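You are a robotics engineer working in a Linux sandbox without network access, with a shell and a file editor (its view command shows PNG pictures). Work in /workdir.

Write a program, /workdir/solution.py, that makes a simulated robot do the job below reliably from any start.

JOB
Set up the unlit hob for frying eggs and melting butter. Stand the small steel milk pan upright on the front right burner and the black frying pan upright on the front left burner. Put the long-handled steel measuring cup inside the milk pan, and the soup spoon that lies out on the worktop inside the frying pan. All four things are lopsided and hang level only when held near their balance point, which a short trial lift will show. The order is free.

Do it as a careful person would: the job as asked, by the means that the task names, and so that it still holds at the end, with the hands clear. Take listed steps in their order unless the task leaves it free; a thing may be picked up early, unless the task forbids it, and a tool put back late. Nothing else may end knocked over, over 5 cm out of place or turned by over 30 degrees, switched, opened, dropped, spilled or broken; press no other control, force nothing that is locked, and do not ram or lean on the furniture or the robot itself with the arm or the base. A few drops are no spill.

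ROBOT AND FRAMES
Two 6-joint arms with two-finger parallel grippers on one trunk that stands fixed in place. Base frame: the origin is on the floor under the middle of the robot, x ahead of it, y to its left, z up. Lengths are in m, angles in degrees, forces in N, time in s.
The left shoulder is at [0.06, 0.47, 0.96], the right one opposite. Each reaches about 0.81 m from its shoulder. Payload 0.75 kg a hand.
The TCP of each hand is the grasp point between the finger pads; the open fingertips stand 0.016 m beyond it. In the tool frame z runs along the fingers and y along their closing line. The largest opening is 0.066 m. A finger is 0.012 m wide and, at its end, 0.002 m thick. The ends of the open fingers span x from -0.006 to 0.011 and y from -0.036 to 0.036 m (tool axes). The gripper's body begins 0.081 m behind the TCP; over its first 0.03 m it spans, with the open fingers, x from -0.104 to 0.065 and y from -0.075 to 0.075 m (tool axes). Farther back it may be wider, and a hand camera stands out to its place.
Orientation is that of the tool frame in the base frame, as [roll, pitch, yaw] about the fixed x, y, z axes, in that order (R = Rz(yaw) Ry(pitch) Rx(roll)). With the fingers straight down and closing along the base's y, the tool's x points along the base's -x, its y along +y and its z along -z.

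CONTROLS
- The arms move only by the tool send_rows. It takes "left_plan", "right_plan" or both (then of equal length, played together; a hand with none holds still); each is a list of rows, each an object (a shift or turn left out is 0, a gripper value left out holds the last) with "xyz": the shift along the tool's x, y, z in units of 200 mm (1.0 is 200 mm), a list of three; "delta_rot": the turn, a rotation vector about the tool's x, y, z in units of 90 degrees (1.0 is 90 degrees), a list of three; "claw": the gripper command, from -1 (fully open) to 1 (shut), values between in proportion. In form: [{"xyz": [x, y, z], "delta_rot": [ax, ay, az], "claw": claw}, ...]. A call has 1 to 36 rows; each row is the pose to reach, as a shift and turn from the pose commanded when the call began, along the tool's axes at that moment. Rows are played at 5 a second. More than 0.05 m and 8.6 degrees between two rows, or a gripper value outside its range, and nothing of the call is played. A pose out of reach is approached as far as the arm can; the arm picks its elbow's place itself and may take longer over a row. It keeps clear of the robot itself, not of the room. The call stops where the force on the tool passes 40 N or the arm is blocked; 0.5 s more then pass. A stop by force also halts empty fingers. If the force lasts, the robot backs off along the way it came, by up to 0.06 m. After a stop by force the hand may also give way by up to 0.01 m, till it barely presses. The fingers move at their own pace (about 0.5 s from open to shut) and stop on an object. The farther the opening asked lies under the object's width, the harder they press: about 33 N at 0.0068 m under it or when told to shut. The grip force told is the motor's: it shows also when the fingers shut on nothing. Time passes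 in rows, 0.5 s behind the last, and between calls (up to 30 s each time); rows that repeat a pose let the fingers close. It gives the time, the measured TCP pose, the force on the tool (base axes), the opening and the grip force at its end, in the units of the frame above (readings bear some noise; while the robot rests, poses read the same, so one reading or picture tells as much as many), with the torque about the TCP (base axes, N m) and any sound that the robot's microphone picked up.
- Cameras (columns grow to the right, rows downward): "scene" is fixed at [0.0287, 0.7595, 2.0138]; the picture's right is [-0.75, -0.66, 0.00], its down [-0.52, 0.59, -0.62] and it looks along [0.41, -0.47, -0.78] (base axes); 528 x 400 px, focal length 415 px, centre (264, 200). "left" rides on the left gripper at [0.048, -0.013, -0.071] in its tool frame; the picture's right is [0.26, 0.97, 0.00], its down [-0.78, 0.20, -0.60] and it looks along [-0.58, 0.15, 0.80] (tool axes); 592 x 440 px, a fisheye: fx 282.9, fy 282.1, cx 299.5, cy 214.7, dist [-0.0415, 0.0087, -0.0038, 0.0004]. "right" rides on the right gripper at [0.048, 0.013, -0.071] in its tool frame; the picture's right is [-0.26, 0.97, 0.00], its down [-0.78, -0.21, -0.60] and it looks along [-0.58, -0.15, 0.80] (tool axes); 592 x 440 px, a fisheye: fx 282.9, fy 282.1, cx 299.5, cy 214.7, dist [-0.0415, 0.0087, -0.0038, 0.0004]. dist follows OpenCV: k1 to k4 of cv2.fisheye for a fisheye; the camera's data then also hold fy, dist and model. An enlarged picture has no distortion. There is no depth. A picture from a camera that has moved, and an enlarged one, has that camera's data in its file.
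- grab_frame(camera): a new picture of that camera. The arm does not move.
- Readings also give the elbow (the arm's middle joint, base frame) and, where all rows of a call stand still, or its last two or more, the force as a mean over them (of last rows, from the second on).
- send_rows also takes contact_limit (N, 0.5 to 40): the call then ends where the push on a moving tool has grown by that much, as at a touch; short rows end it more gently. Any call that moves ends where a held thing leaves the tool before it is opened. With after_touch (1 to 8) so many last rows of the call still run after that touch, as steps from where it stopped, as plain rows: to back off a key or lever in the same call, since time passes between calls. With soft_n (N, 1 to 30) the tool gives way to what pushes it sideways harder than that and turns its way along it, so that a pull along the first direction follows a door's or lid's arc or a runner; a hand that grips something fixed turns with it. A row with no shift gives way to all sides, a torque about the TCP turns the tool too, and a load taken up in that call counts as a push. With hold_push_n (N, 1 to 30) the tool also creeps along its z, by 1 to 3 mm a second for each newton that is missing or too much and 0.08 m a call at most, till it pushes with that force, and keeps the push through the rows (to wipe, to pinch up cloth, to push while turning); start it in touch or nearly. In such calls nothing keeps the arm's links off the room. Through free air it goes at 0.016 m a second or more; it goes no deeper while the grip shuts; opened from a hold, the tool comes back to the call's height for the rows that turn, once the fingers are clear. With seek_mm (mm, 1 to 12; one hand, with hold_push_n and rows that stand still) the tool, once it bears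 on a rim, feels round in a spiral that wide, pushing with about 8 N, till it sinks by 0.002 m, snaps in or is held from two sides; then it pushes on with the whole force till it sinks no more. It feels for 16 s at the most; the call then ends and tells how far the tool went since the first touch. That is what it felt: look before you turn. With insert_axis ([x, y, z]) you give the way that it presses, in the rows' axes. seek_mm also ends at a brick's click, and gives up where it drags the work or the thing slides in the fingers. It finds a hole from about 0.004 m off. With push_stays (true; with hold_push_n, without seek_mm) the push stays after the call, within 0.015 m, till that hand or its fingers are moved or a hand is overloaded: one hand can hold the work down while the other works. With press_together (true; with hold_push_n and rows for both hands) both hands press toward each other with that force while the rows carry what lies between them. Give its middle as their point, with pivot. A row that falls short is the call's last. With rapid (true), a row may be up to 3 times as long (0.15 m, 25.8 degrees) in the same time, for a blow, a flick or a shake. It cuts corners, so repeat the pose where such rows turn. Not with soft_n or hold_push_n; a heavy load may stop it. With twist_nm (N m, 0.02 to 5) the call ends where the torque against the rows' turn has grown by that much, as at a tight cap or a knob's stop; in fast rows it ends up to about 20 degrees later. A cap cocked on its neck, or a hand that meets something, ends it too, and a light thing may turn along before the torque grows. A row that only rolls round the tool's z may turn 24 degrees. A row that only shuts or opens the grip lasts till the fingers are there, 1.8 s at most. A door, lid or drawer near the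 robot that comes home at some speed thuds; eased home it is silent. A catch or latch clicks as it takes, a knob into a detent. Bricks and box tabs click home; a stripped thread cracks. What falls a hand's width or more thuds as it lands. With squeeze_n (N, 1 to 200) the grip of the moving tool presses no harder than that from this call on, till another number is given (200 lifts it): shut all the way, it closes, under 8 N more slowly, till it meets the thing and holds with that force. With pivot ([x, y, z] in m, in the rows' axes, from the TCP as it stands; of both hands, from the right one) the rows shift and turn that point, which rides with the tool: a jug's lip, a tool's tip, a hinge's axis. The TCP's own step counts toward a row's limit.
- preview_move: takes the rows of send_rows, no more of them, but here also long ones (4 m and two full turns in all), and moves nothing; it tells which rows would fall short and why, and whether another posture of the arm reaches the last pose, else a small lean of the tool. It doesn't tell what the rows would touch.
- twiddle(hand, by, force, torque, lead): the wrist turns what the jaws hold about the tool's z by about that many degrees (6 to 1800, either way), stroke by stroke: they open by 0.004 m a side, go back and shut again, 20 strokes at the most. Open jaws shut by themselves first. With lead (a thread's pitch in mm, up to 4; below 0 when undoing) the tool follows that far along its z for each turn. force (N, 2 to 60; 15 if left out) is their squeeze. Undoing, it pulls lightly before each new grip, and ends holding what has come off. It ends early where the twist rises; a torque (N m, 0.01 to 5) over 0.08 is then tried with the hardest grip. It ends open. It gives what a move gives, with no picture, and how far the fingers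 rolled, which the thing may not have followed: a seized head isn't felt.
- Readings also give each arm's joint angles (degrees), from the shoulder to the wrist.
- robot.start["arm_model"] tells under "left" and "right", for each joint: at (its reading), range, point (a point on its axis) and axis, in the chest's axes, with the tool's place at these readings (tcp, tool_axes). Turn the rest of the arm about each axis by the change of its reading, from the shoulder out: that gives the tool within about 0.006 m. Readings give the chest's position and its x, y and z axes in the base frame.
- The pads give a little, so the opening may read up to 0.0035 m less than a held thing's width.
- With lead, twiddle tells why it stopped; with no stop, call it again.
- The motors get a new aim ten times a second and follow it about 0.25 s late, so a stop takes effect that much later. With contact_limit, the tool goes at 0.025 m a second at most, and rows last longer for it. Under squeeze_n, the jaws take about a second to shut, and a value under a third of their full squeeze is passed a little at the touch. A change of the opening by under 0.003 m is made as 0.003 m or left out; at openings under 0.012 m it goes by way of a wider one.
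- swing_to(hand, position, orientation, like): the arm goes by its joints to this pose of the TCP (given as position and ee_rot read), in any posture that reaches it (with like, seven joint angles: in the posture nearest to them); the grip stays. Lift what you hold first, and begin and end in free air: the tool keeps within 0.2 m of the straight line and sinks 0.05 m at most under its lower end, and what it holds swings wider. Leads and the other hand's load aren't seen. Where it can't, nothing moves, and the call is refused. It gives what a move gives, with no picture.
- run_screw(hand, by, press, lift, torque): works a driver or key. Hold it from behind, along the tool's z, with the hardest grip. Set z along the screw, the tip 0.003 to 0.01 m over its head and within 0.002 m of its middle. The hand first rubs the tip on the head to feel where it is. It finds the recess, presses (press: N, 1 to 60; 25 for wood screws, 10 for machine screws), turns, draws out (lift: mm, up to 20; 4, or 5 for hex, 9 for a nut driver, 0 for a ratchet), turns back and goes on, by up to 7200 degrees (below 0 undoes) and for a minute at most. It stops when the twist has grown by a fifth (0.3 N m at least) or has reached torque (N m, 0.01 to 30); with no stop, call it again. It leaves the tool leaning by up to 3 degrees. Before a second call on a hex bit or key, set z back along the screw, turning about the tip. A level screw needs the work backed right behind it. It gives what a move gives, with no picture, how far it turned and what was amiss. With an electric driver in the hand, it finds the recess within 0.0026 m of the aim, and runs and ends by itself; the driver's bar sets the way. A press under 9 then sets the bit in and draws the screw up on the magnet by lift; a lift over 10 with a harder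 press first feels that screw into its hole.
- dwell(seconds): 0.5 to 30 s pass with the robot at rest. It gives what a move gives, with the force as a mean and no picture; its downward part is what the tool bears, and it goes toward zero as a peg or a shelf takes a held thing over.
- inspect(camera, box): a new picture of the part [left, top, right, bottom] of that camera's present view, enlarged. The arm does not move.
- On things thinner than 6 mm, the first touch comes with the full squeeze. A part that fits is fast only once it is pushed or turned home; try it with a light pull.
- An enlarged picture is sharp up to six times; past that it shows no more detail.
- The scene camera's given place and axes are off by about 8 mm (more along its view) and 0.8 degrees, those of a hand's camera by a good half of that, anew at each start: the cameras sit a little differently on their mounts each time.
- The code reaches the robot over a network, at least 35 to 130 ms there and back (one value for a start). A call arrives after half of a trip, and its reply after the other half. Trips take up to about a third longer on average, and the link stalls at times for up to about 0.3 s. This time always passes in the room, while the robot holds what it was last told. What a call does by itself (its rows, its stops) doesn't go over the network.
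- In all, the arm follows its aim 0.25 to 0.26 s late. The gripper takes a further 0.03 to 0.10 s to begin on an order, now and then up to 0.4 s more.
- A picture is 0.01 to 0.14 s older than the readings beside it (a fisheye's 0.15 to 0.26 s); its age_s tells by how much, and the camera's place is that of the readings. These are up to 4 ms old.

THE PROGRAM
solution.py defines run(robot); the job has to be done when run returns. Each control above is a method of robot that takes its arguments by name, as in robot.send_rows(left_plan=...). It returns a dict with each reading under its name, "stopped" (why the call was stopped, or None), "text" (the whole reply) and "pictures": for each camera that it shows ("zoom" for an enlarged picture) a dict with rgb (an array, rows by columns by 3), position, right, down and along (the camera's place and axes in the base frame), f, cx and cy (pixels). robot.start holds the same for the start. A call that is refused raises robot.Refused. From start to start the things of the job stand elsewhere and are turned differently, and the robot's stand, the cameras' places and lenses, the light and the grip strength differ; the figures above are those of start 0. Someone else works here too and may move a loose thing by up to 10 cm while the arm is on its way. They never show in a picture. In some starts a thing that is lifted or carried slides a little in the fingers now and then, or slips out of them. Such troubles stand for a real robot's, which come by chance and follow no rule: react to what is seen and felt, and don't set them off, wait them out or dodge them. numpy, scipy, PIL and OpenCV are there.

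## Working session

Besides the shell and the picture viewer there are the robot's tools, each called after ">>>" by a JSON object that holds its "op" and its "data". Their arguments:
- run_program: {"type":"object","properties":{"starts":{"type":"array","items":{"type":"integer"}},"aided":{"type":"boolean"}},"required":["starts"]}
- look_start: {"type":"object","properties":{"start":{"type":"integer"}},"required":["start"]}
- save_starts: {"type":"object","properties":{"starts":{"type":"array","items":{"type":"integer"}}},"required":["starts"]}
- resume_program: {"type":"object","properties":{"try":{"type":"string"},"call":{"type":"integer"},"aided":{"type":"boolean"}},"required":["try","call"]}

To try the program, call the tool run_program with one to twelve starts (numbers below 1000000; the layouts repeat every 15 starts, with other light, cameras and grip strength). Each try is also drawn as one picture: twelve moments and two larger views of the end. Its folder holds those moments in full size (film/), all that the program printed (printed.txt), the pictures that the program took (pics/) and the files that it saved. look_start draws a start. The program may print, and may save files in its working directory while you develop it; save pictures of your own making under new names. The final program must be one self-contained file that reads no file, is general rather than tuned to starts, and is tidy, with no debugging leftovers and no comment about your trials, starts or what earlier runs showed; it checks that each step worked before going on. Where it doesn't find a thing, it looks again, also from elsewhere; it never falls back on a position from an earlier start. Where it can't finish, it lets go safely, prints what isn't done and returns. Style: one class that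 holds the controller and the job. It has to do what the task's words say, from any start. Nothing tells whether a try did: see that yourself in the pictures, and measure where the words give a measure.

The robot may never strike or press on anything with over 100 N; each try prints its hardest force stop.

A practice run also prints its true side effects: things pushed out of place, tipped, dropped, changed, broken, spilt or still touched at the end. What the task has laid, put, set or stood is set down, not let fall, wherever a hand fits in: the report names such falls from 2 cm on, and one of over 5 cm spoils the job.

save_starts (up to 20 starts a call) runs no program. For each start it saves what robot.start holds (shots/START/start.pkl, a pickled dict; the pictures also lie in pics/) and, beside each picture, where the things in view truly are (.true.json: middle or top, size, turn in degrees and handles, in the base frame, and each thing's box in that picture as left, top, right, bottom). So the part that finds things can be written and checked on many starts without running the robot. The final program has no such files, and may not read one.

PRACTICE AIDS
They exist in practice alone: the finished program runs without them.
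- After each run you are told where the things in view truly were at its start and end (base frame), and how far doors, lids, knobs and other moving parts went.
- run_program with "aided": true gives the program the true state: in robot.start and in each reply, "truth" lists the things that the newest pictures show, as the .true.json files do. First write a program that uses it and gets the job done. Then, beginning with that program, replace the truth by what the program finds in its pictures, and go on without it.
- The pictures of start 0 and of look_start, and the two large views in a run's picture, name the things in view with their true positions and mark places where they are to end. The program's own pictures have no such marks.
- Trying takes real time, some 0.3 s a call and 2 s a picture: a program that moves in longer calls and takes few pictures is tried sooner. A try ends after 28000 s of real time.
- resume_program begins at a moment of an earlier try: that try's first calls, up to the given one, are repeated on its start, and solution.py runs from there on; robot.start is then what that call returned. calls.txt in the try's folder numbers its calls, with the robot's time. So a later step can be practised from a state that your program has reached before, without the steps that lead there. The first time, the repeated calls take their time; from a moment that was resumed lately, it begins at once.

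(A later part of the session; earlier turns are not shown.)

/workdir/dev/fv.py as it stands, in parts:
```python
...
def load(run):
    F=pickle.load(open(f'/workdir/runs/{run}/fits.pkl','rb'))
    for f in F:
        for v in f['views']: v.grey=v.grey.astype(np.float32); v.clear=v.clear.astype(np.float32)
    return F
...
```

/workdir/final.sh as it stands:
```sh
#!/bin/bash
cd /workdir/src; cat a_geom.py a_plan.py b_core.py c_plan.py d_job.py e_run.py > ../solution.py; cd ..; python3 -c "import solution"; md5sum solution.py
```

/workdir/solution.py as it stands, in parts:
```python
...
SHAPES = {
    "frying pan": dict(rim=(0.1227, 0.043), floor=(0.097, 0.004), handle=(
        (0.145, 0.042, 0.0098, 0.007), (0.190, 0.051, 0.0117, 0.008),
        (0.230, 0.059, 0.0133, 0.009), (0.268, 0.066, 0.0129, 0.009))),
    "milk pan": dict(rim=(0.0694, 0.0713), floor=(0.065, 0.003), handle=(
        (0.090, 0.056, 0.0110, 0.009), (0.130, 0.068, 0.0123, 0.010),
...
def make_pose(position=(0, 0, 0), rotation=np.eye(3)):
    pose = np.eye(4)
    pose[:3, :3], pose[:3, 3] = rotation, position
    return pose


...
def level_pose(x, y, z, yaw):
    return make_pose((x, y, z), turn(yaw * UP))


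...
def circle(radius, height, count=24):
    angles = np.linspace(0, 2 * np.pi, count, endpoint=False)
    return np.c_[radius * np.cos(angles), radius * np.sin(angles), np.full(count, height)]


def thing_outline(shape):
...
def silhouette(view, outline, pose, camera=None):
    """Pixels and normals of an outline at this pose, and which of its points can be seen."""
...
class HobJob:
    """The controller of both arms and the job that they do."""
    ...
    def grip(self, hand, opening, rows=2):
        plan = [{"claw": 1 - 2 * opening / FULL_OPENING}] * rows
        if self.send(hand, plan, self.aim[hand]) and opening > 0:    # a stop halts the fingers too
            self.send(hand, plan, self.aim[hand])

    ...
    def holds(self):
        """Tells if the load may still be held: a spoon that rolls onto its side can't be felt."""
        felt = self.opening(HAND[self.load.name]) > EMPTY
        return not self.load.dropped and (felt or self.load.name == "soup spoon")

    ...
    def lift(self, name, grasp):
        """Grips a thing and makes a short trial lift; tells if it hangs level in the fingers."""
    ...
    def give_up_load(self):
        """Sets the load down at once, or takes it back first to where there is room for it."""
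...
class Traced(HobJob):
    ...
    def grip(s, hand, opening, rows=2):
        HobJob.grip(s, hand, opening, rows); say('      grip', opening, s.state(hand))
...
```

>>> {"op": "run_program", "data": {"starts": [76,82], "aided": true}}

```text
start 76: the program ran to its end; ended at 313 s after 323 calls; force stops 0; side effects: none; picture: runs/036_start76/film.png
truly, at the start (base frame, m): milk pan middle [0.474, -0.535, 0.959], turned 152.0 degrees; front right burner top [0.587, -0.31, 0.957], turned -90.0 degrees; frying pan middle [0.55, 0.497, 0.948], turned 90.0 degrees; front left burner top [0.585, 0.14, 0.957], turned -90.0 degrees; measuring cup middle [0.399, -0.783, 0.936], turned 104.0 degrees; soup spoon middle [0.42, 0.6, 0.919], turned 0.0 degrees; front right burner knob middle [0.448, -0.217, 0.93], turned to 0.0 degrees (shut 0.0, open 180.0); back right burner knob middle [0.448, -0.151, 0.93], turned to 0.0 degrees (shut 0.0, open 180.0); front left burner knob middle [0.448, 0.047, 0.93], turned to 0.0 degrees (shut 0.0, open 180.0); middle burner knob middle [0.448, -0.085, 0.93], turned to 0.0 degrees (shut 0.0, open 180.0); back left burner knob middle [0.448, -0.019, 0.93], turned to 0.0 degrees (shut 0.0, open 180.0); oven temperature knob middle [0.316, -0.205, 0.812], turned to -0.0 degrees (shut 0.0, open 290.0); oven function knob middle [0.316, -0.015, 0.812], turned to -0.0 degrees (shut 0.0, open 180.0); front right burner cap middle [0.585, -0.31, 0.938], turned -90.0 degrees; front left burner cap middle [0.585, 0.14, 0.938], turned -90.0 degrees
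truly, at the end (base frame, m): milk pan middle [0.516, -0.309, 1.006], turned -176.0 degrees; front right burner top [0.587, -0.31, 0.957], turned -90.0 degrees; frying pan middle [0.585, 0.215, 0.995], turned 89.0 degrees; front left burner top [0.585, 0.14, 0.957], turned -90.0 degrees; measuring cup middle [0.567, -0.336, 1.0], turned -130.0 degrees; soup spoon middle [0.578, 0.14, 0.971], turned -30.0 degrees
truly, parts that move: front right burner knob turns from 0 (shut) to 180 (open) degrees: 0 at the start, 0 to 0 on the way, 0 at the end; back right burner knob turns from 0 (shut) to 180 (open) degrees: 0 at the start, 0 to 0 on the way, 0 at the end; front left burner knob turns from 0 (shut) to 180 (open) degrees: 0 at the start, 0 to 0 on the way, 0 at the end; middle burner knob turns from 0 (shut) to 180 (open) degrees: 0 at the start, 0 to 0 on the way, 0 at the end; back left burner knob turns from 0 (shut) to 180 (open) degrees: 0 at the start, 0 to 0 on the way, 0 at the end; oven temperature knob turns from 0 (shut) to 290 (open) degrees: -0 at the start, -0 to -0 on the way, -0 at the end; oven function knob turns from 0 (shut) to 180 (open) degrees: -0 at the start, -0 to -0 on the way, -0 at the end; kettle switch turns from 0 (shut) to 14 (open) degrees: 0 at the start, 0 to 0 on the way, 0 at the end
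fail firmly_held milk pan t 173
fail carry milk pan t 173

start 82: the program ran to its end; ended at 261 s after 265 calls; force stops 0; side effects: none; picture: runs/036_start82/film.png
truly, at the start (base frame, m): milk pan middle [0.398, -0.477, 0.959], turned 178.0 degrees; front right burner top [0.585, -0.26, 0.957], turned -90.0 degrees; frying pan middle [0.55, 0.547, 0.948], turned 90.0 degrees; front left burner top [0.585, 0.19, 0.957], turned -90.0 degrees; measuring cup middle [0.471, -0.762, 0.936], turned -47.0 degrees; soup spoon middle [0.348, 0.62, 0.919], turned 85.0 degrees; front left burner knob middle [0.448, 0.097, 0.93], turned to 0.0 degrees (shut 0.0, open 180.0); back left burner knob middle [0.448, 0.031, 0.93], turned to 0.0 degrees (shut 0.0, open 180.0); middle burner knob middle [0.448, -0.035, 0.93], turned to 0.0 degrees (shut 0.0, open 180.0); back right burner knob middle [0.448, -0.101, 0.93], turned to 0.0 degrees (shut 0.0, open 180.0); front right burner knob middle [0.448, -0.167, 0.93], turned to 0.0 degrees (shut 0.0, open 180.0); oven function knob middle [0.316, 0.035, 0.812], turned to -0.0 degrees (shut 0.0, open 180.0); oven temperature knob middle [0.316, -0.155, 0.812], turned to -0.0 degrees (shut 0.0, open 290.0); front left burner cap middle [0.585, 0.19, 0.938], turned -90.0 degrees; front right burner cap middle [0.585, -0.26, 0.938], turned -90.0 degrees
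truly, at the end (base frame, m): milk pan middle [0.51, -0.258, 1.006], turned 179.0 degrees; front right burner top [0.585, -0.26, 0.957], turned -90.0 degrees; frying pan middle [0.583, 0.267, 0.995], turned 89.0 degrees; front left burner top [0.585, 0.19, 0.957], turned -90.0 degrees; measuring cup middle [0.608, -0.256, 0.999], turned 14.0 degrees; soup spoon middle [0.582, 0.188, 0.971], turned -30.0 degrees
truly, parts that move: front left burner knob turns from 0 (shut) to 180 (open) degrees: 0 at the start, 0 to 0 on the way, 0 at the end; back left burner knob turns from 0 (shut) to 180 (open) degrees: 0 at the start, 0 to 0 on the way, 0 at the end; middle burner knob turns from 0 (shut) to 180 (open) degrees: 0 at the start, 0 to 0 on the way, 0 at the end; back right burner knob turns from 0 (shut) to 180 (open) degrees: 0 at the start, 0 to 0 on the way, 0 at the end; front right burner knob turns from 0 (shut) to 180 (open) degrees: 0 at the start, 0 to 0 on the way, 0 at the end; oven function knob turns from 0 (shut) to 180 (open) degrees: -0 at the start, -0 to -0 on the way, -0 at the end; oven temperature knob turns from 0 (shut) to 290 (open) degrees: -0 at the start, -0 to -0 on the way, -0 at the end; built-in fridge door turns from 0 (shut) to 90 (open) degrees: 0 at the start, 0 to 0 on the way, 0 at the end
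```

```bash
cd /workdir && grep -n "> give_up_load" -B4 -A12 runs/036_start76/say.txt | cut -c1-250 | head -30; ./final.sh; cat > dev/t58.py <<'EOF'
import sys, pickle, numpy as np
sys.path.insert(0, '/workdir')
import solution as S
from types import SimpleNamespace
class Fake:
    class Refused(Exception): pass
    def __init__(s):
        s.start = pickle.load(open('/workdir/shots/0/start.pkl', 'rb')); s.calls = []; s.script = []
    def send_rows(s, **k):
        s.calls.append(k); r = dict(s.start); r['stopped'] = None; r.update(s.script.pop(0) if s.script else {}); return r
r = Fake(); j = S.HobJob(r)
j.hob = S.make_pose((0.585, -0.035, S.WORKTOP))
j.things['soup spoon'] = S.level_pose(0.35, 0.6, S.WORKTOP, 0)
g = j.grasps['soup spoon'][0]
r.script = [dict(left_grip_width=0.0048), dict(left_grip_width=0.0, stopped='stopped in row 3 (left hand): the held thing left the tool; the commanded pose is now the measured one')]
print('lift', j.lift('soup spoon', g), 'holds', j.holds(), 'calls', len(r.calls))
j.give_up_load(); print('calls after giving up', len(r.calls))
j.load = None; n = len(r.calls); r.script = [dict(stopped='stopped: the force on the tool passed its limit')]
j.grip('left', 0.038, 3); print('calls for a stopped opening', len(r.calls) - n)
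EOF
python3 dev/t58.py
```

```text
166-  < firmly_held milk pan ok [0.28, 0.3, 0.17, 0.26, 0.11, 0.16, 0.29, 0.19, 0.19, 0.2, 0.21, 0.18, 0.04] #166 err [-3.0, 0.2, 2.1] yaw 1.0 tilt 2.5/4 truth [0.477, -0.46, 1.041, 162.0, 0.98, 1.101] slide -2 droop [1.0, -4.0, -1.0] cpu 1.2
167-      play 4 #167 t 173 at [0.5087, -0.4782, 1.0313] lag [3.0 0.2 9.4 | 0.0 -1.4 -0.2] F [-17.3, -0.7, -11.9] open 0.0040 
168-  < firmly_held milk pan FAIL [0.22, 0.26, 0.22, 0.29, 0.14, 0.14, 0.26, 0.29, 0.15, 0.12, 0.16, 0.18, 0.09] #169 err [-3.1, -0.3, 2.7] yaw 1.1 tilt 0.8/2 truth [0.484, -0.427, 1.036, 164.0, 0.981, 1.091] slide -2 droop [1.0, -4.0, -1.0] cpu 1.1
169-  < carry milk pan FAIL [] #169 err [-3.1, -0.3, 2.7] yaw 1.1 tilt 0.8/2 truth [0.484, -0.427, 1.036, 164.0, 0.981, 1.091] slide -2 droop [1.0, -4.0, -1.0] cpu 4.9
170: > give_up_load milk pan
171-      play 3 #170 t 175 at [0.5031, -0.5071, 1.0253] lag [-0.7 -2.3 12.3 | 0.2 -2.0 -0.2] F [10.1, 0.1, 1.4] open 0.0040 
172-      play 3 #171 t 177 at [0.4953, -0.5394, 1.0101] lag [-1.9 -1.2 20.8 | -0.3 -3.2 -0.1] F [20.2, -1.5, 1.0] open 0.0040 
173-      play 3 #172 t 178 at [0.4947, -0.54, 0.9962] lag [-0.1 -0.6 9.1 | -0.2 -1.4 -0.4] F [4.1, 0.0, 1.5] open 0.0040 
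174-      play 2 #173 t 179 at [0.4923, -0.5396, 0.9837] lag [1.4 -0.5 5.1 | -0.3 -1.0 -0.3] F [3.2, -1.4, 3.0] open 0.0040 
175-      play 2 #174 t 180 at [0.4921, -0.5396, 0.9675] lag [1.5 -0.2 4.3 | -0.1 -0.7 -0.3] F [1.9, -0.9, 3.5] open 0.0040 
176-      play 2 #175 t 181 at [0.4929, -0.5391, 0.9563] lag [0.7 -0.2 4.2 | -0.1 -1.0 0.0] F [1.3, -1.2, 2.3] open 0.0040 
177-      play 1 #176 t 182 at [0.495, -0.5395, 0.9528] lag [0.0 0.0 0.1 | -0.1 -0.5 -0.0] F [2.1, -0.5, 8.0] open 0.0040 
178-      play 1 #177 t 182 at [0.4955, -0.5399, 0.9523] lag [-0.3 0.5 -2.9 | 0.0 -0.4 -0.1] F [5.7, -0.2, 17.8] open 0.0040 
179-      play 1 #178 t 183 at [0.4955, -0.5397, 0.9523] lag [-0.4 0.6 -6.0 | 0.1 -0.0 0.0] F [5.9, -0.7, 21.5] open 0.0040 
180-  < give_up_load milk pan ok [] #178 err [-2.6, -0.1, 1.4] yaw 1.3 tilt 0.8/0 truth [0.478, -0.487, 0.959, 156.0, 0.91, 1.008] slide -2 droop [1.0, -4.0, -1.0] cpu 0.0
181-  before opening milk pan [0.478, -0.487, 0.959] 156.0 tilt 0 #179 t 183 at [0.4955, -0.5397, 0.9523] lag [-0.4 0.6 -6.0 | 0.1 -0.0 0.0] F [5.9, -0.7, 21.5] open 0.0040
182-  before opening measuring cup [0.399, -0.783, 0.936] 104.0 tilt 0 #179 t 183 at [0.4955, -0.5397, 0.9523] lag [-0.4 0.6 -6.0 | 0.1 -0.0 0.0] F [5.9, -0.7, 21.5] open 0.0040
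d3defe41314d466ab0fcb46b75bda1a9  solution.py
lift False holds False calls 2
calls after giving up 2
calls for a stopped opening 2
```

```bash
cd /workdir && for f in runs/035_start76 runs/035_start78 runs/036_start76; do echo == $f; grep -E "firmly_held (milk|frying) pan|PLAN (milk|fry)" $f/say.txt | python3 -c "
import sys, re
for l in sys.stdin:
    m = re.match(r'  < firmly_held (.*?) (ok|FAIL) \[(.*?)\] #(\d+) err (\[.*?\]) yaw (\S+) tilt (\S+) .* slide (\S+) droop (\[.*?\])', l)
    if m:
        sc = [float(x) for x in m[3].split(',') if x.strip()]
        print('  ', m[1][:4], m[2], 'first %.2f max %.2f' % (sc[0], max(sc)) if sc else '', '#' + m[4], m[5], 'tilt', m[7], 'slide', m[8], m[9])
    else: print(l.strip())
"; done
```

```text
== runs/035_start76
PLAN frying pan r 0.110 az   35 tilt 33 yaw   90>  90 cost 0.78
   fryi FAIL first 0.25 max 0.60 #45 [0.5, 1.3, 0.9] tilt 2.0/2 slide 20 [-1.0, -1.0, 0.0]
PLAN frying pan r 0.110 az   35 tilt 33 yaw   90>  90 cost 1.27
   fryi ok first 0.55 max 0.58 #76 [0.1, 0.9, 1.3] tilt 3.0/3 slide 12 [-2.0, 1.0, 4.0]
   fryi FAIL first 0.56 max 0.56 #79 [1.7, 1.8, 0.6] tilt 0.9/1 slide 13 [-2.0, 1.0, 4.0]
PLAN frying pan r 0.110 az   45 tilt 33 yaw   87>  90 cost 1.70
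   fryi ok first 0.63 max 0.63 #109 [1.0, 1.7, 0.4] tilt 5.4/6 slide -1 [-4.0, -1.0, -1.0]
   fryi ok first 0.58 max 0.58 #112 [1.0, 2.3, -0.6] tilt 0.7/1 slide -2 [-4.0, -0.0, -1.0]
   fryi ok first 0.60 max 0.60 #115 [1.1, 2.5, -0.2] tilt 0.2/0 slide -1 [-4.0, -0.0, -1.0]
   fryi ok first 0.64 max 0.64 #118 [1.0, 1.9, -0.2] tilt 1.5/1 slide 1 [-5.0, 2.0, -1.0]
   fryi ok first 0.63 max 0.63 #121 [0.9, 2.0, -1.0] tilt 0.5/1 slide 1 [-5.0, 2.0, -1.0]
   fryi ok first 0.64 max 0.64 #124 [-0.1, 0.6, 1.0] tilt 0.7/1 slide 0 [-5.0, 2.0, -1.0]
   fryi ok first 0.60 max 0.60 #127 [1.0, 2.1, -0.9] tilt 0.4/0 slide 1 [-5.0, 2.0, -1.0]
   fryi ok first 0.64 max 0.64 #130 [-0.0, 1.7, -0.9] tilt 0.4/1 slide 1 [-5.0, 2.0, -1.0]
   fryi ok first 0.63 max 0.63 #133 [0.4, 2.4, -1.1] tilt 0.2/0 slide 1 [-5.0, 2.0, -1.0]
PLAN milk pan r 0.067 az   45 tilt 15 yaw  152>-180 cost 0.88
   milk ok first 0.49 max 0.50 #218 [-2.6, 1.5, -0.1] tilt 3.1/3 slide -3 [1.0, 0.0, -0.0]
   milk ok first 0.45 max 0.45 #221 [-2.6, 1.1, 1.1] tilt 0.8/1 slide -4 [1.0, -0.0, -0.0]
   milk FAIL first 0.16 max 0.30 #224 [-6.1, 3.5, 45.8] tilt 0.6/21 slide -4 [1.0, -0.0, -0.0]
PLAN milk pan r 0.067 az   45 tilt 15 yaw  150>-180 cost 1.24
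   milk ok first 0.42 max 0.43 #258 [-0.6, 2.0, -0.4] tilt 3.9/4 slide -4 [2.0, -1.0, 0.0]
   milk ok first 0.44 max 0.44 #261 [-2.9, 1.5, 1.8] tilt 3.3/4 slide -4 [1.0, -4.0, -1.0]
   milk ok first 0.33 max 0.34 #264 [-1.3, 1.0, 1.8] tilt 3.3/2 slide -2 [1.0, -1.0, -1.0]
   milk ok first 0.36 max 0.36 #267 [-1.3, 0.5, -0.3] tilt 3.9/4 slide -3 [1.0, -5.0, -2.0]
   milk ok first 0.36 max 0.36 #270 [-0.5, 0.4, -0.4] tilt 1.8/0 slide -1 [1.0, -3.0, 1.0]
   milk ok first 0.42 max 0.42 #273 [0.0, -0.2, -3.2] tilt 0.9/2 slide 1 [0.0, -4.0, 1.0]
   milk ok first 0.36 max 0.39 #276 [0.7, -0.8, -2.7] tilt 0.4/2 slide 1 [1.0, -4.0, 0.0]
   milk ok first 0.35 max 0.46 #279 [2.5, -0.2, -3.2] tilt 0.6/2 slide 1 [1.0, -4.0, 0.0]
== runs/035_start78
PLAN frying pan r 0.110 az   35 tilt 33 yaw   90>  90 cost 0.78
   fryi ok first 0.64 max 0.64 #48 [0.7, 0.0, 1.7] tilt 2.1/2 slide -2 [-1.0, 1.0, 3.0]
   fryi ok first 0.62 max 0.62 #51 [-0.0, 0.0, 2.1] tilt 0.5/0 slide -1 [-1.0, 1.0, 3.0]
   fryi ok first 0.63 max 0.63 #54 [0.6, -0.2, 1.3] tilt 0.6/1 slide -1 [-1.0, 1.0, 3.0]
   fryi ok first 0.66 max 0.66 #57 [0.0, -0.7, 2.0] tilt 0.5/1 slide -2 [-1.0, 1.0, 3.0]
   fryi ok first 0.65 max 0.65 #60 [0.1, -0.6, 0.4] tilt 0.8/1 slide -1 [-0.0, 1.0, 3.0]
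   fryi ok first 0.66 max 0.66 #63 [0.4, -0.9, 0.3] tilt 1.0/1 slide -1 [-0.0, 1.0, 3.0]
   fryi ok first 0.65 max 0.65 #66 [-0.3, -0.9, 0.9] tilt 0.9/0 slide -1 [-0.0, 1.0, 3.0]
   fryi ok first 0.62 max 0.62 #69 [-0.5, -1.0, 0.7] tilt 0.2/1 slide -1 [-0.0, 1.0, 3.0]
   fryi ok first 0.64 max 0.64 #72 [-0.6, -0.3, 0.7] tilt 0.2/1 slide -1 [-0.0, 1.0, 3.0]
PLAN milk pan r 0.067 az   45 tilt 15 yaw -175>-180 cost 0.77
   milk ok first 0.58 max 0.65 #158 [0.8, -0.5, -1.1] tilt 1.7/2 slide -2 [-0.0, -1.0, -6.0]
   milk ok first 0.65 max 0.65 #161 [-0.9, 0.2, 0.2] tilt 0.9/1 slide -3 [0.0, -2.0, -7.0]
   milk ok first 0.64 max 0.64 #164 [-0.5, -0.3, 0.1] tilt 1.8/1 slide -2 [0.0, -2.0, -7.0]
   milk ok first 0.67 max 0.67 #167 [-0.4, 0.3, -0.4] tilt 0.3/1 slide -2 [-0.0, -2.0, -7.0]
   milk ok first 0.64 max 0.64 #170 [-0.5, -0.5, -0.2] tilt 0.3/1 slide -2 [-0.0, -2.0, -7.0]
   milk ok first 0.64 max 0.64 #173 [-0.0, -0.6, -0.3] tilt 0.4/1 slide -2 [-1.0, -1.0, -7.0]
   milk ok first 0.62 max 0.62 #176 [1.1, -1.2, -1.1] tilt 0.5/1 slide -2 [-0.0, -1.0, -7.0]
   milk ok first 0.58 max 0.58 #179 [1.3, -1.7, -1.0] tilt 0.3/1 slide -1 [-0.0, -1.0, -6.0]
   milk ok first 0.62 max 0.62 #182 [-0.9, -1.2, -0.6] tilt 0.7/1 slide -2 [-1.0, -2.0, -8.0]
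== runs/036_start76
PLAN frying pan r 0.110 az   35 tilt 33 yaw   90>  90 cost 0.78
   fryi ok first 0.58 max 0.58 #44 [0.8, 2.9, -0.3] tilt 2.2/3 slide -0 [-1.0, 1.0, 1.0]
   fryi ok first 0.55 max 0.55 #47 [1.6, 2.2, 0.2] tilt 0.6/1 slide 0 [-1.0, 0.0, 1.0]
   fryi ok first 0.60 max 0.60 #50 [1.0, 1.7, -0.3] tilt 0.6/1 slide -0 [-1.0, 1.0, 1.0]
   fryi ok first 0.64 max 0.64 #53 [0.4, 1.9, -0.0] tilt 0.6/1 slide -1 [-1.0, 1.0, 1.0]
   fryi ok first 0.63 max 0.63 #56 [0.4, 1.8, 0.1] tilt 1.2/1 slide -1 [-1.0, 0.0, 1.0]
   fryi ok first 0.61 max 0.61 #59 [0.8, 2.0, -0.7] tilt 0.5/0 slide -1 [-1.0, 1.0, 1.0]
   fryi ok first 0.61 max 0.61 #62 [0.3, 1.8, -0.7] tilt 0.2/0 slide -1 [-1.0, 1.0, 1.0]
   fryi ok first 0.62 max 0.62 #65 [0.2, 2.2, -0.4] tilt 0.5/1 slide -1 [-1.0, 1.0, 1.0]
   fryi ok first 0.62 max 0.62 #68 [0.1, 2.0, -0.3] tilt 0.1/0 slide -1 [-1.0, 1.0, 1.0]
   fryi ok first 0.62 max 0.62 #71 [0.5, 2.0, -1.0] tilt 0.2/0 slide -1 [-1.0, 1.0, 1.0]
PLAN milk pan r 0.067 az   45 tilt 15 yaw  152>-180 cost 0.88
   milk ok first 0.49 max 0.49 #157 [-1.9, 2.0, 1.3] tilt 2.9/3 slide -2 [1.0, 0.0, 0.0]
   milk ok first 0.46 max 0.46 #160 [-1.8, 2.2, 1.8] tilt 0.5/1 slide -3 [1.0, 0.0, 0.0]
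   milk ok first 0.40 max 0.40 #163 [-0.5, 2.1, 2.5] tilt 2.7/6 slide -2 [1.0, -3.0, 0.0]
   milk ok first 0.28 max 0.30 #166 [-3.0, 0.2, 2.1] tilt 2.5/4 slide -2 [1.0, -4.0, -1.0]
   milk FAIL first 0.22 max 0.29 #169 [-3.1, -0.3, 2.7] tilt 0.8/2 slide -2 [1.0, -4.0, -1.0]
PLAN milk pan r 0.067 az   45 tilt 15 yaw  156>-180 cost 1.22
   milk ok first 0.46 max 0.46 #203 [-1.0, 3.9, 2.4] tilt 3.7/4 slide -5 [2.0, 0.0, 0.0]
   milk ok first 0.42 max 0.45 #206 [-2.9, 0.6, 0.4] tilt 0.4/1 slide -3 [1.0, -0.0, -2.0]
   milk ok first 0.46 max 0.47 #209 [-2.8, 1.4, 3.1] tilt 1.3/2 slide -5 [2.0, -0.0, -1.0]
   milk ok first 0.45 max 0.46 #212 [-3.3, 1.2, 2.6] tilt 0.3/1 slide -5 [2.0, -0.0, -1.0]
   milk ok first 0.43 max 0.45 #215 [-2.3, 4.0, 3.4] tilt 0.4/1 slide -6 [3.0, 0.0, 1.0]
   milk ok first 0.46 max 0.46 #218 [-3.1, 3.8, 4.5] tilt 0.2/1 slide -7 [2.0, 0.0, 1.0]
   milk ok first 0.52 max 0.52 #221 [-3.3, 3.5, 4.5] tilt 0.4/1 slide -7 [3.0, 0.0, 2.0]
   milk ok first 0.55 max 0.55 #224 [-3.3, 2.6, 3.6] tilt 0.5/1 slide -6 [2.0, 0.0, 2.0]
```

```bash
cd /workdir && grep -n "def fit_hanging" -A48 src/a_geom.py; grep -n "def visible_score" -A22 src/a_geom.py; grep -n "def thing_outline" -A45 src/a_geom.py
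```

```text
388:def fit_hanging(views, outline, hand, seat, slips, just_lifted):
389-    """Fits a thing in the fingers: its score, its pose, and if it has left this seat in them.
390-
391-    A thing that was just lifted has often twisted, so then every twist is tried.
392-    """
393-    upward, best = hand[2, :3], (-1.0, None, False)
394-    for tried, (slide, pry, droop, twist) in enumerate(TWISTS + slips, 1):
395-        spin = np.radians(twist * upward + (np.copysign(pry, seat[1, 3]), droop, 0))
396-        guess = hand @ make_pose(-slide * upward, turn(spin)) @ seat
397-        pose = fit_outline(views, outline, guess, HANGING, (12, 7, 4, 2), hand)
398-        handicap = 0.08 if slide or pry or droop else 0.02 if twist else 0.0
399-        score = visible_score(views, outline, pose) - handicap
400-        if score > best[0] and (score >= FOUND or not handicap):
401-            best = score, pose, handicap > 0
402-        if best[0] > CERTAIN and (tried >= len(TWISTS) or not just_lifted):
403-            break
404-    return best
405-
406-
407-def soften(errors, scale):
408-    """Residuals whose squares grow only by the logarithm beyond `scale`, to blunt outliers."""
409-    return np.sign(errors) * scale * np.sqrt(np.log1p((errors / scale) ** 2))
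410-
411-
412-def ring_candidates(views, shape, low, high, plane):
413-    """Scores and places, best first, where a thing's rim may stand between corners of a plane."""
414-    radius, height = shape["rim"]
415-    step = 0.002
416-    margin = int(radius / step) + 4
417-    corner = np.asarray(low) - margin * step
418-    size = np.ceil((np.asarray(high) - low) / step).astype(int) + 2 * margin
419-    down, across = np.mgrid[-margin:margin + 1, -margin:margin + 1].astype(np.float32)
420-    ring = np.exp(-0.5 * (np.hypot(down, across) - radius / step) ** 2)
421-    ring /= ring.sum()
422-    angle = 2 * np.arctan2(down, across)
423-    support = seen = 0
424-    for view in views:
425-        grey, clear = plan_view(view, corner, size, step, plane @ make_pose(height * UP))
426-        cos, sin = edge_field(grey, 0.8)
427-        support += (cv2.filter2D(cos * clear, -1, ring * np.cos(angle))
428-                    + cv2.filter2D(sin * clear, -1, ring * np.sin(angle)))
429-        seen += cv2.filter2D(clear, -1, ring)
430-    score = (support / (seen + 0.3))[margin:-margin, margin:-margin]
431-    peaks = np.argwhere((score == maximum_filter(score, 9)) & (score > 0.05))
432-    return [(score[i, j], plane @ make_pose((low[0] + step * i, low[1] + step * j, 0)))
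433-            for i, j in sorted(peaks, key=lambda peak: -score[tuple(peak)])]
434-
435-
436-def point_handle(views, outline, place, pitch):
358:def visible_score(views, outline, pose):
359-    """How well whatever can be seen of a thing shows at this pose, on the same scale."""
360-    support, seen = np.sum([edge_support(view, outline, pose) for view in views], axis=(0, 2))
361-    return float(support / (seen + 10))
362-
363-
364-def fit_outline(views, outline, pose, slack, reaches=(10, 6, 3, 2), pivot=None):
365-    """Moves the pose onto the pictures' edges; `slack` is its play in the pivot's axes."""
366-    pivot = make_pose(pose[:3, 3]) if pivot is None else pivot
367-    carried, step = np.linalg.inv(pivot) @ pose, np.zeros(6)
368-
369-    def moved(trial):
370-        return pivot @ nudge(np.eye(4), trial * slack) @ carried
371-
372-    for reach in reaches:
373-        targets = []
374-        for view in views:
375-            pixels, normals, seen = silhouette(view, outline, moved(step))
376-            edges, strength = nearest_edges(view, pixels, normals, reach)
377-            targets.append((edges, normals * (seen * np.clip(strength / 0.12, 0, 1))[:, None]))
378-
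379-        def misfit(trial):
380-            errors = [((silhouette(view, outline, moved(trial))[0] - edges) * normals).sum(axis=1)
271:def thing_outline(shape):
272-    pieces = []
273-    for part, ring, count in ((RIM, shape["rim"], 72), (FLOOR, shape["floor"], 36)):
274-        if ring:
275-            points = circle(*ring, count)
276-            pieces.append((points, unit(np.cross(UP, points)), 0.0, 0.0, part))
277-    for a, b in zip(shape["handle"], shape["handle"][1:]):
278-        pieces += bar((a[0], 0, a[1]), (b[0], 0, b[1]), (a[2], b[2]), (a[3], b[3]), 8)
279-    outline = make_outline(pieces)
280-    outline.rim = shape["rim"]
281-    return outline
282-
283-
284-def hob_outline():
285-    """The bars of the pan supports and the edges of the plate, from between the front burners."""
286-    front, _, half = HOB_PLATE
287-    frame, arm, plate = (0.0333, 0.0046), (0.0420, 0.0052), (0.0072, 0.0)    # height, radius
288-    lines = [(-0.063, -0.08, -0.063, 0.08, frame), (-0.05, 0, 0.05, 0, arm), (0.2, 0, 0.28, 0, arm),
289-             (front, -0.32, front, 0.32, plate)]
290-    for s in (-1, 1):
291-        y = s * BURNER_SPAN
292-        lines += [(-0.105, s * 0.145, -0.105, s * 0.305, frame),
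293-                  (-0.085, s * 0.3265, 0.2, s * 0.3265, frame),
294-                  (0.125, s * 0.07, 0.125, s * 0.095, arm),
295-                  (-0.165, s * half, -0.12, s * half, plate)]
296-        for x in (0.0, 0.215):
297-            lines += [(x, y - 0.09, x, y - 0.05, arm), (x, y + 0.05, x, y + 0.09, arm),
298-                      (x - 0.09, y, x - 0.05, y, arm), (x + 0.05, y, x + 0.085, y, arm)]
299-    pieces = []
300-    for x0, y0, x1, y1, (z, radius) in lines:
301-        count = int(np.hypot(x1 - x0, y1 - y0) / 0.012) + 2
302-        pieces += bar((x0, y0, z), (x1, y1, z), (radius, radius), (radius, radius), count)
303-    return make_outline(pieces)
304-
305-
306-def silhouette(view, outline, pose, camera=None):
307-    """Pixels and normals of an outline at this pose, and which of its points can be seen."""
308-    camera = view.pose if camera is None else camera
309-    points = outline.points
310-    sight = (camera[:3, 3] - pose[:3, 3]) @ pose[:3, :3] - points
311-    aside = unit(np.cross(outline.tangents, sight))
312-    upright = aside[:, 2] ** 2
313-    half = np.sqrt(outline.width ** 2 * (1 - upright) + outline.thickness ** 2 * upright)
314-    edge = points + aside * (half * np.sign(outline.width))[:, None]
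315-    pixels = project(view, apply(pose, edge), camera)
316-    along = unit(project(view, apply(pose, edge + 1e-4 * outline.tangents), camera) - pixels)
```

```bash
cd /workdir && ls runs/036_start76/pics | sed -n 1,400p | grep -E "^(16[0-9]|15[0-9])" | grep png | tr '\n' ' '; python3 - <<'EOF'
import pickle, sys, numpy as np, cv2
sys.path.insert(0, '/workdir')
import solution as S
F = pickle.load(open('/workdir/runs/036_start76/fits.pkl', 'rb'))
ims = []
for f in F:
    if f['kind'] == 'held' and f['name'] == 'milk pan' and f['n'] in (157, 169):
        row = []
        for v in f['views']:
            g = v.grey.astype(np.float32); g = (255 * (g - g.min()) / (g.max() - g.min())).astype(np.uint8)
            im = cv2.cvtColor(g, cv2.COLOR_GRAY2BGR); im[~v.clear] = im[~v.clear] // 2 + np.array([60, 0, 0], np.uint8)
            v.grey = v.grey.astype(np.float32); v.clear = v.clear.astype(np.float32)
            px, nr, seen = S.silhouette(v, S.thing_outline(S.SHAPES['milk pan']), f['prior'])
            for p, s in zip(px, seen):
                if s > 0.5: cv2.circle(im, (int(p[0]), int(p[1])), 1, (0, 0, 255), -1)
            row.append(cv2.resize(im, (592, 440)))
        ims.append(np.hstack(row))
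cv2.imwrite('/workdir/dev/v76.png', np.vstack(ims))
EOF
```

```text
152_right.png 155_right.png 157_right.png 159_right.png 162_right.png 166_right.png 167_zoom.png 
```

View /workdir/dev/v76.png

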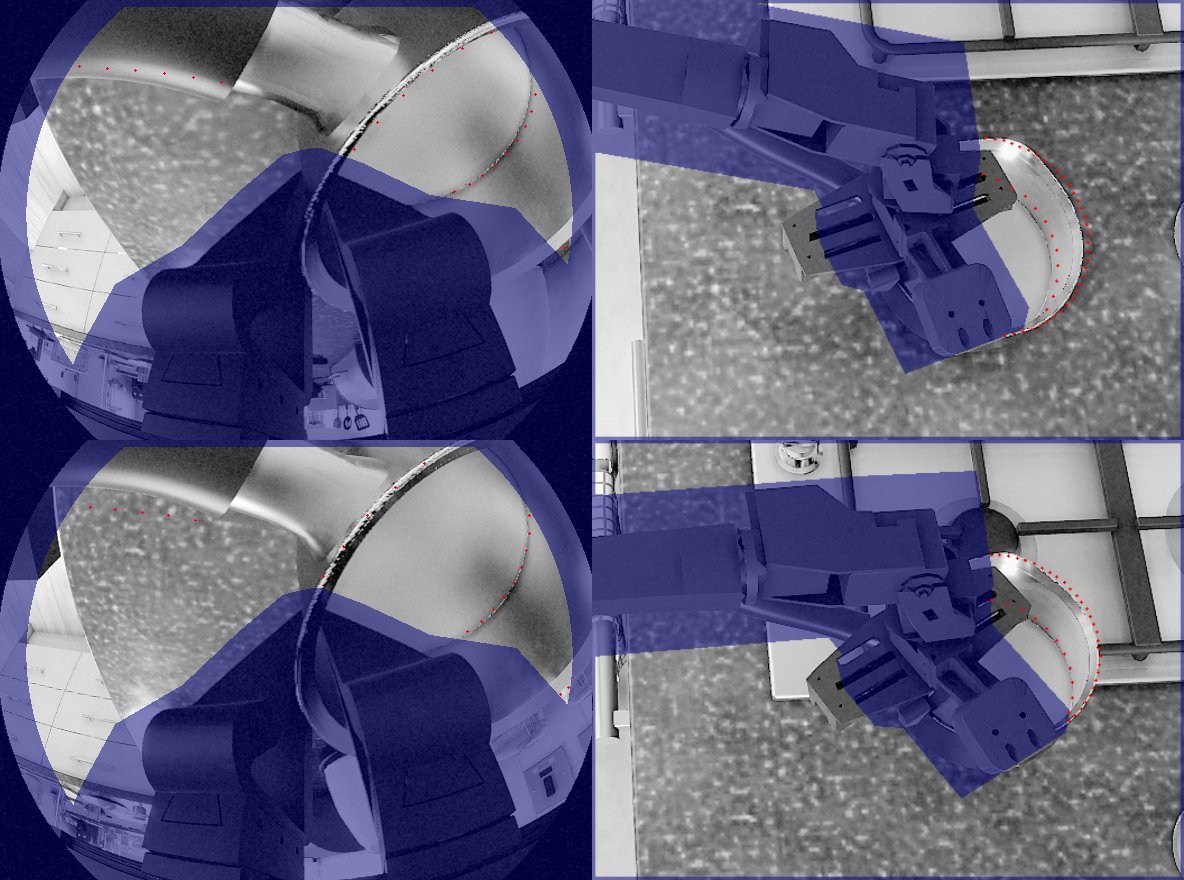

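```bash
cd /workdir && md5sum solution.py && cp solution.py old/solution_037.py && rm -rf old/src_037 && cp -r src old/src_037 && diff old/solution_034.py solution.py; python3 -m pyflakes solution.py
```

```text
d3defe41314d466ab0fcb46b75bda1a9  solution.py
546a547
> PUSH_BACK = 17.0              # N; more than the joints' friction makes of a hanging load
965a967,975
>     def send(self, hand, rows, aim):
>         """Plays rows that end at this aim; returns why the arm was stopped, or None."""
>         self.reading = self.robot.send_rows(**{hand + "_plan": rows})
>         stopped = self.reading["stopped"]
>         self.aim[hand] = self.read_pose(hand) if stopped else aim
>         if self.load and stopped and "left the tool" in stopped:
>             self.load.dropped = True
>         return stopped
> 
972,974c982
<             self.reading = self.robot.send_rows(**{hand + "_plan": rows})
<             if self.reading["stopped"]:
<                 self.aim[hand] = self.read_pose(hand)
---
>             if self.send(hand, rows, batch[-1]):
976d983
<             self.aim[hand] = batch[-1]
1027,1028c1034,1036
<         claw = 1 - 2 * opening / FULL_OPENING
<         self.reading = self.robot.send_rows(**{hand + "_plan": [{"claw": claw}] * rows})
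---
>         plan = [{"claw": 1 - 2 * opening / FULL_OPENING}] * rows
>         if self.send(hand, plan, self.aim[hand]) and opening > 0:    # a stop halts the fingers too
>             self.send(hand, plan, self.aim[hand])
1299c1307,1308
<         return self.opening(HAND[self.load.name]) > EMPTY or self.load.name == "soup spoon"
---
>         felt = self.opening(HAND[self.load.name]) > EMPTY
>         return not self.load.dropped and (felt or self.load.name == "soup spoon")
1364c1373,1374
<                                     score=0, leeway=np.radians(15), shaky=False, legs=[])
---
>                                     score=0, leeway=np.radians(15), shaky=False, dropped=False,
>                                     legs=[])
1416c1426
<         which is why it takes more of them the higher the hand still is.
---
>         which is why it takes more of them the higher the hand still is, or else a clear push back.
1430a1441,1442
>                 break
>             if unfollowed > 0.004 and self.reading[hand + "_contact_force"][2] > PUSH_BACK:
python3.13: No module named pyflakes
```

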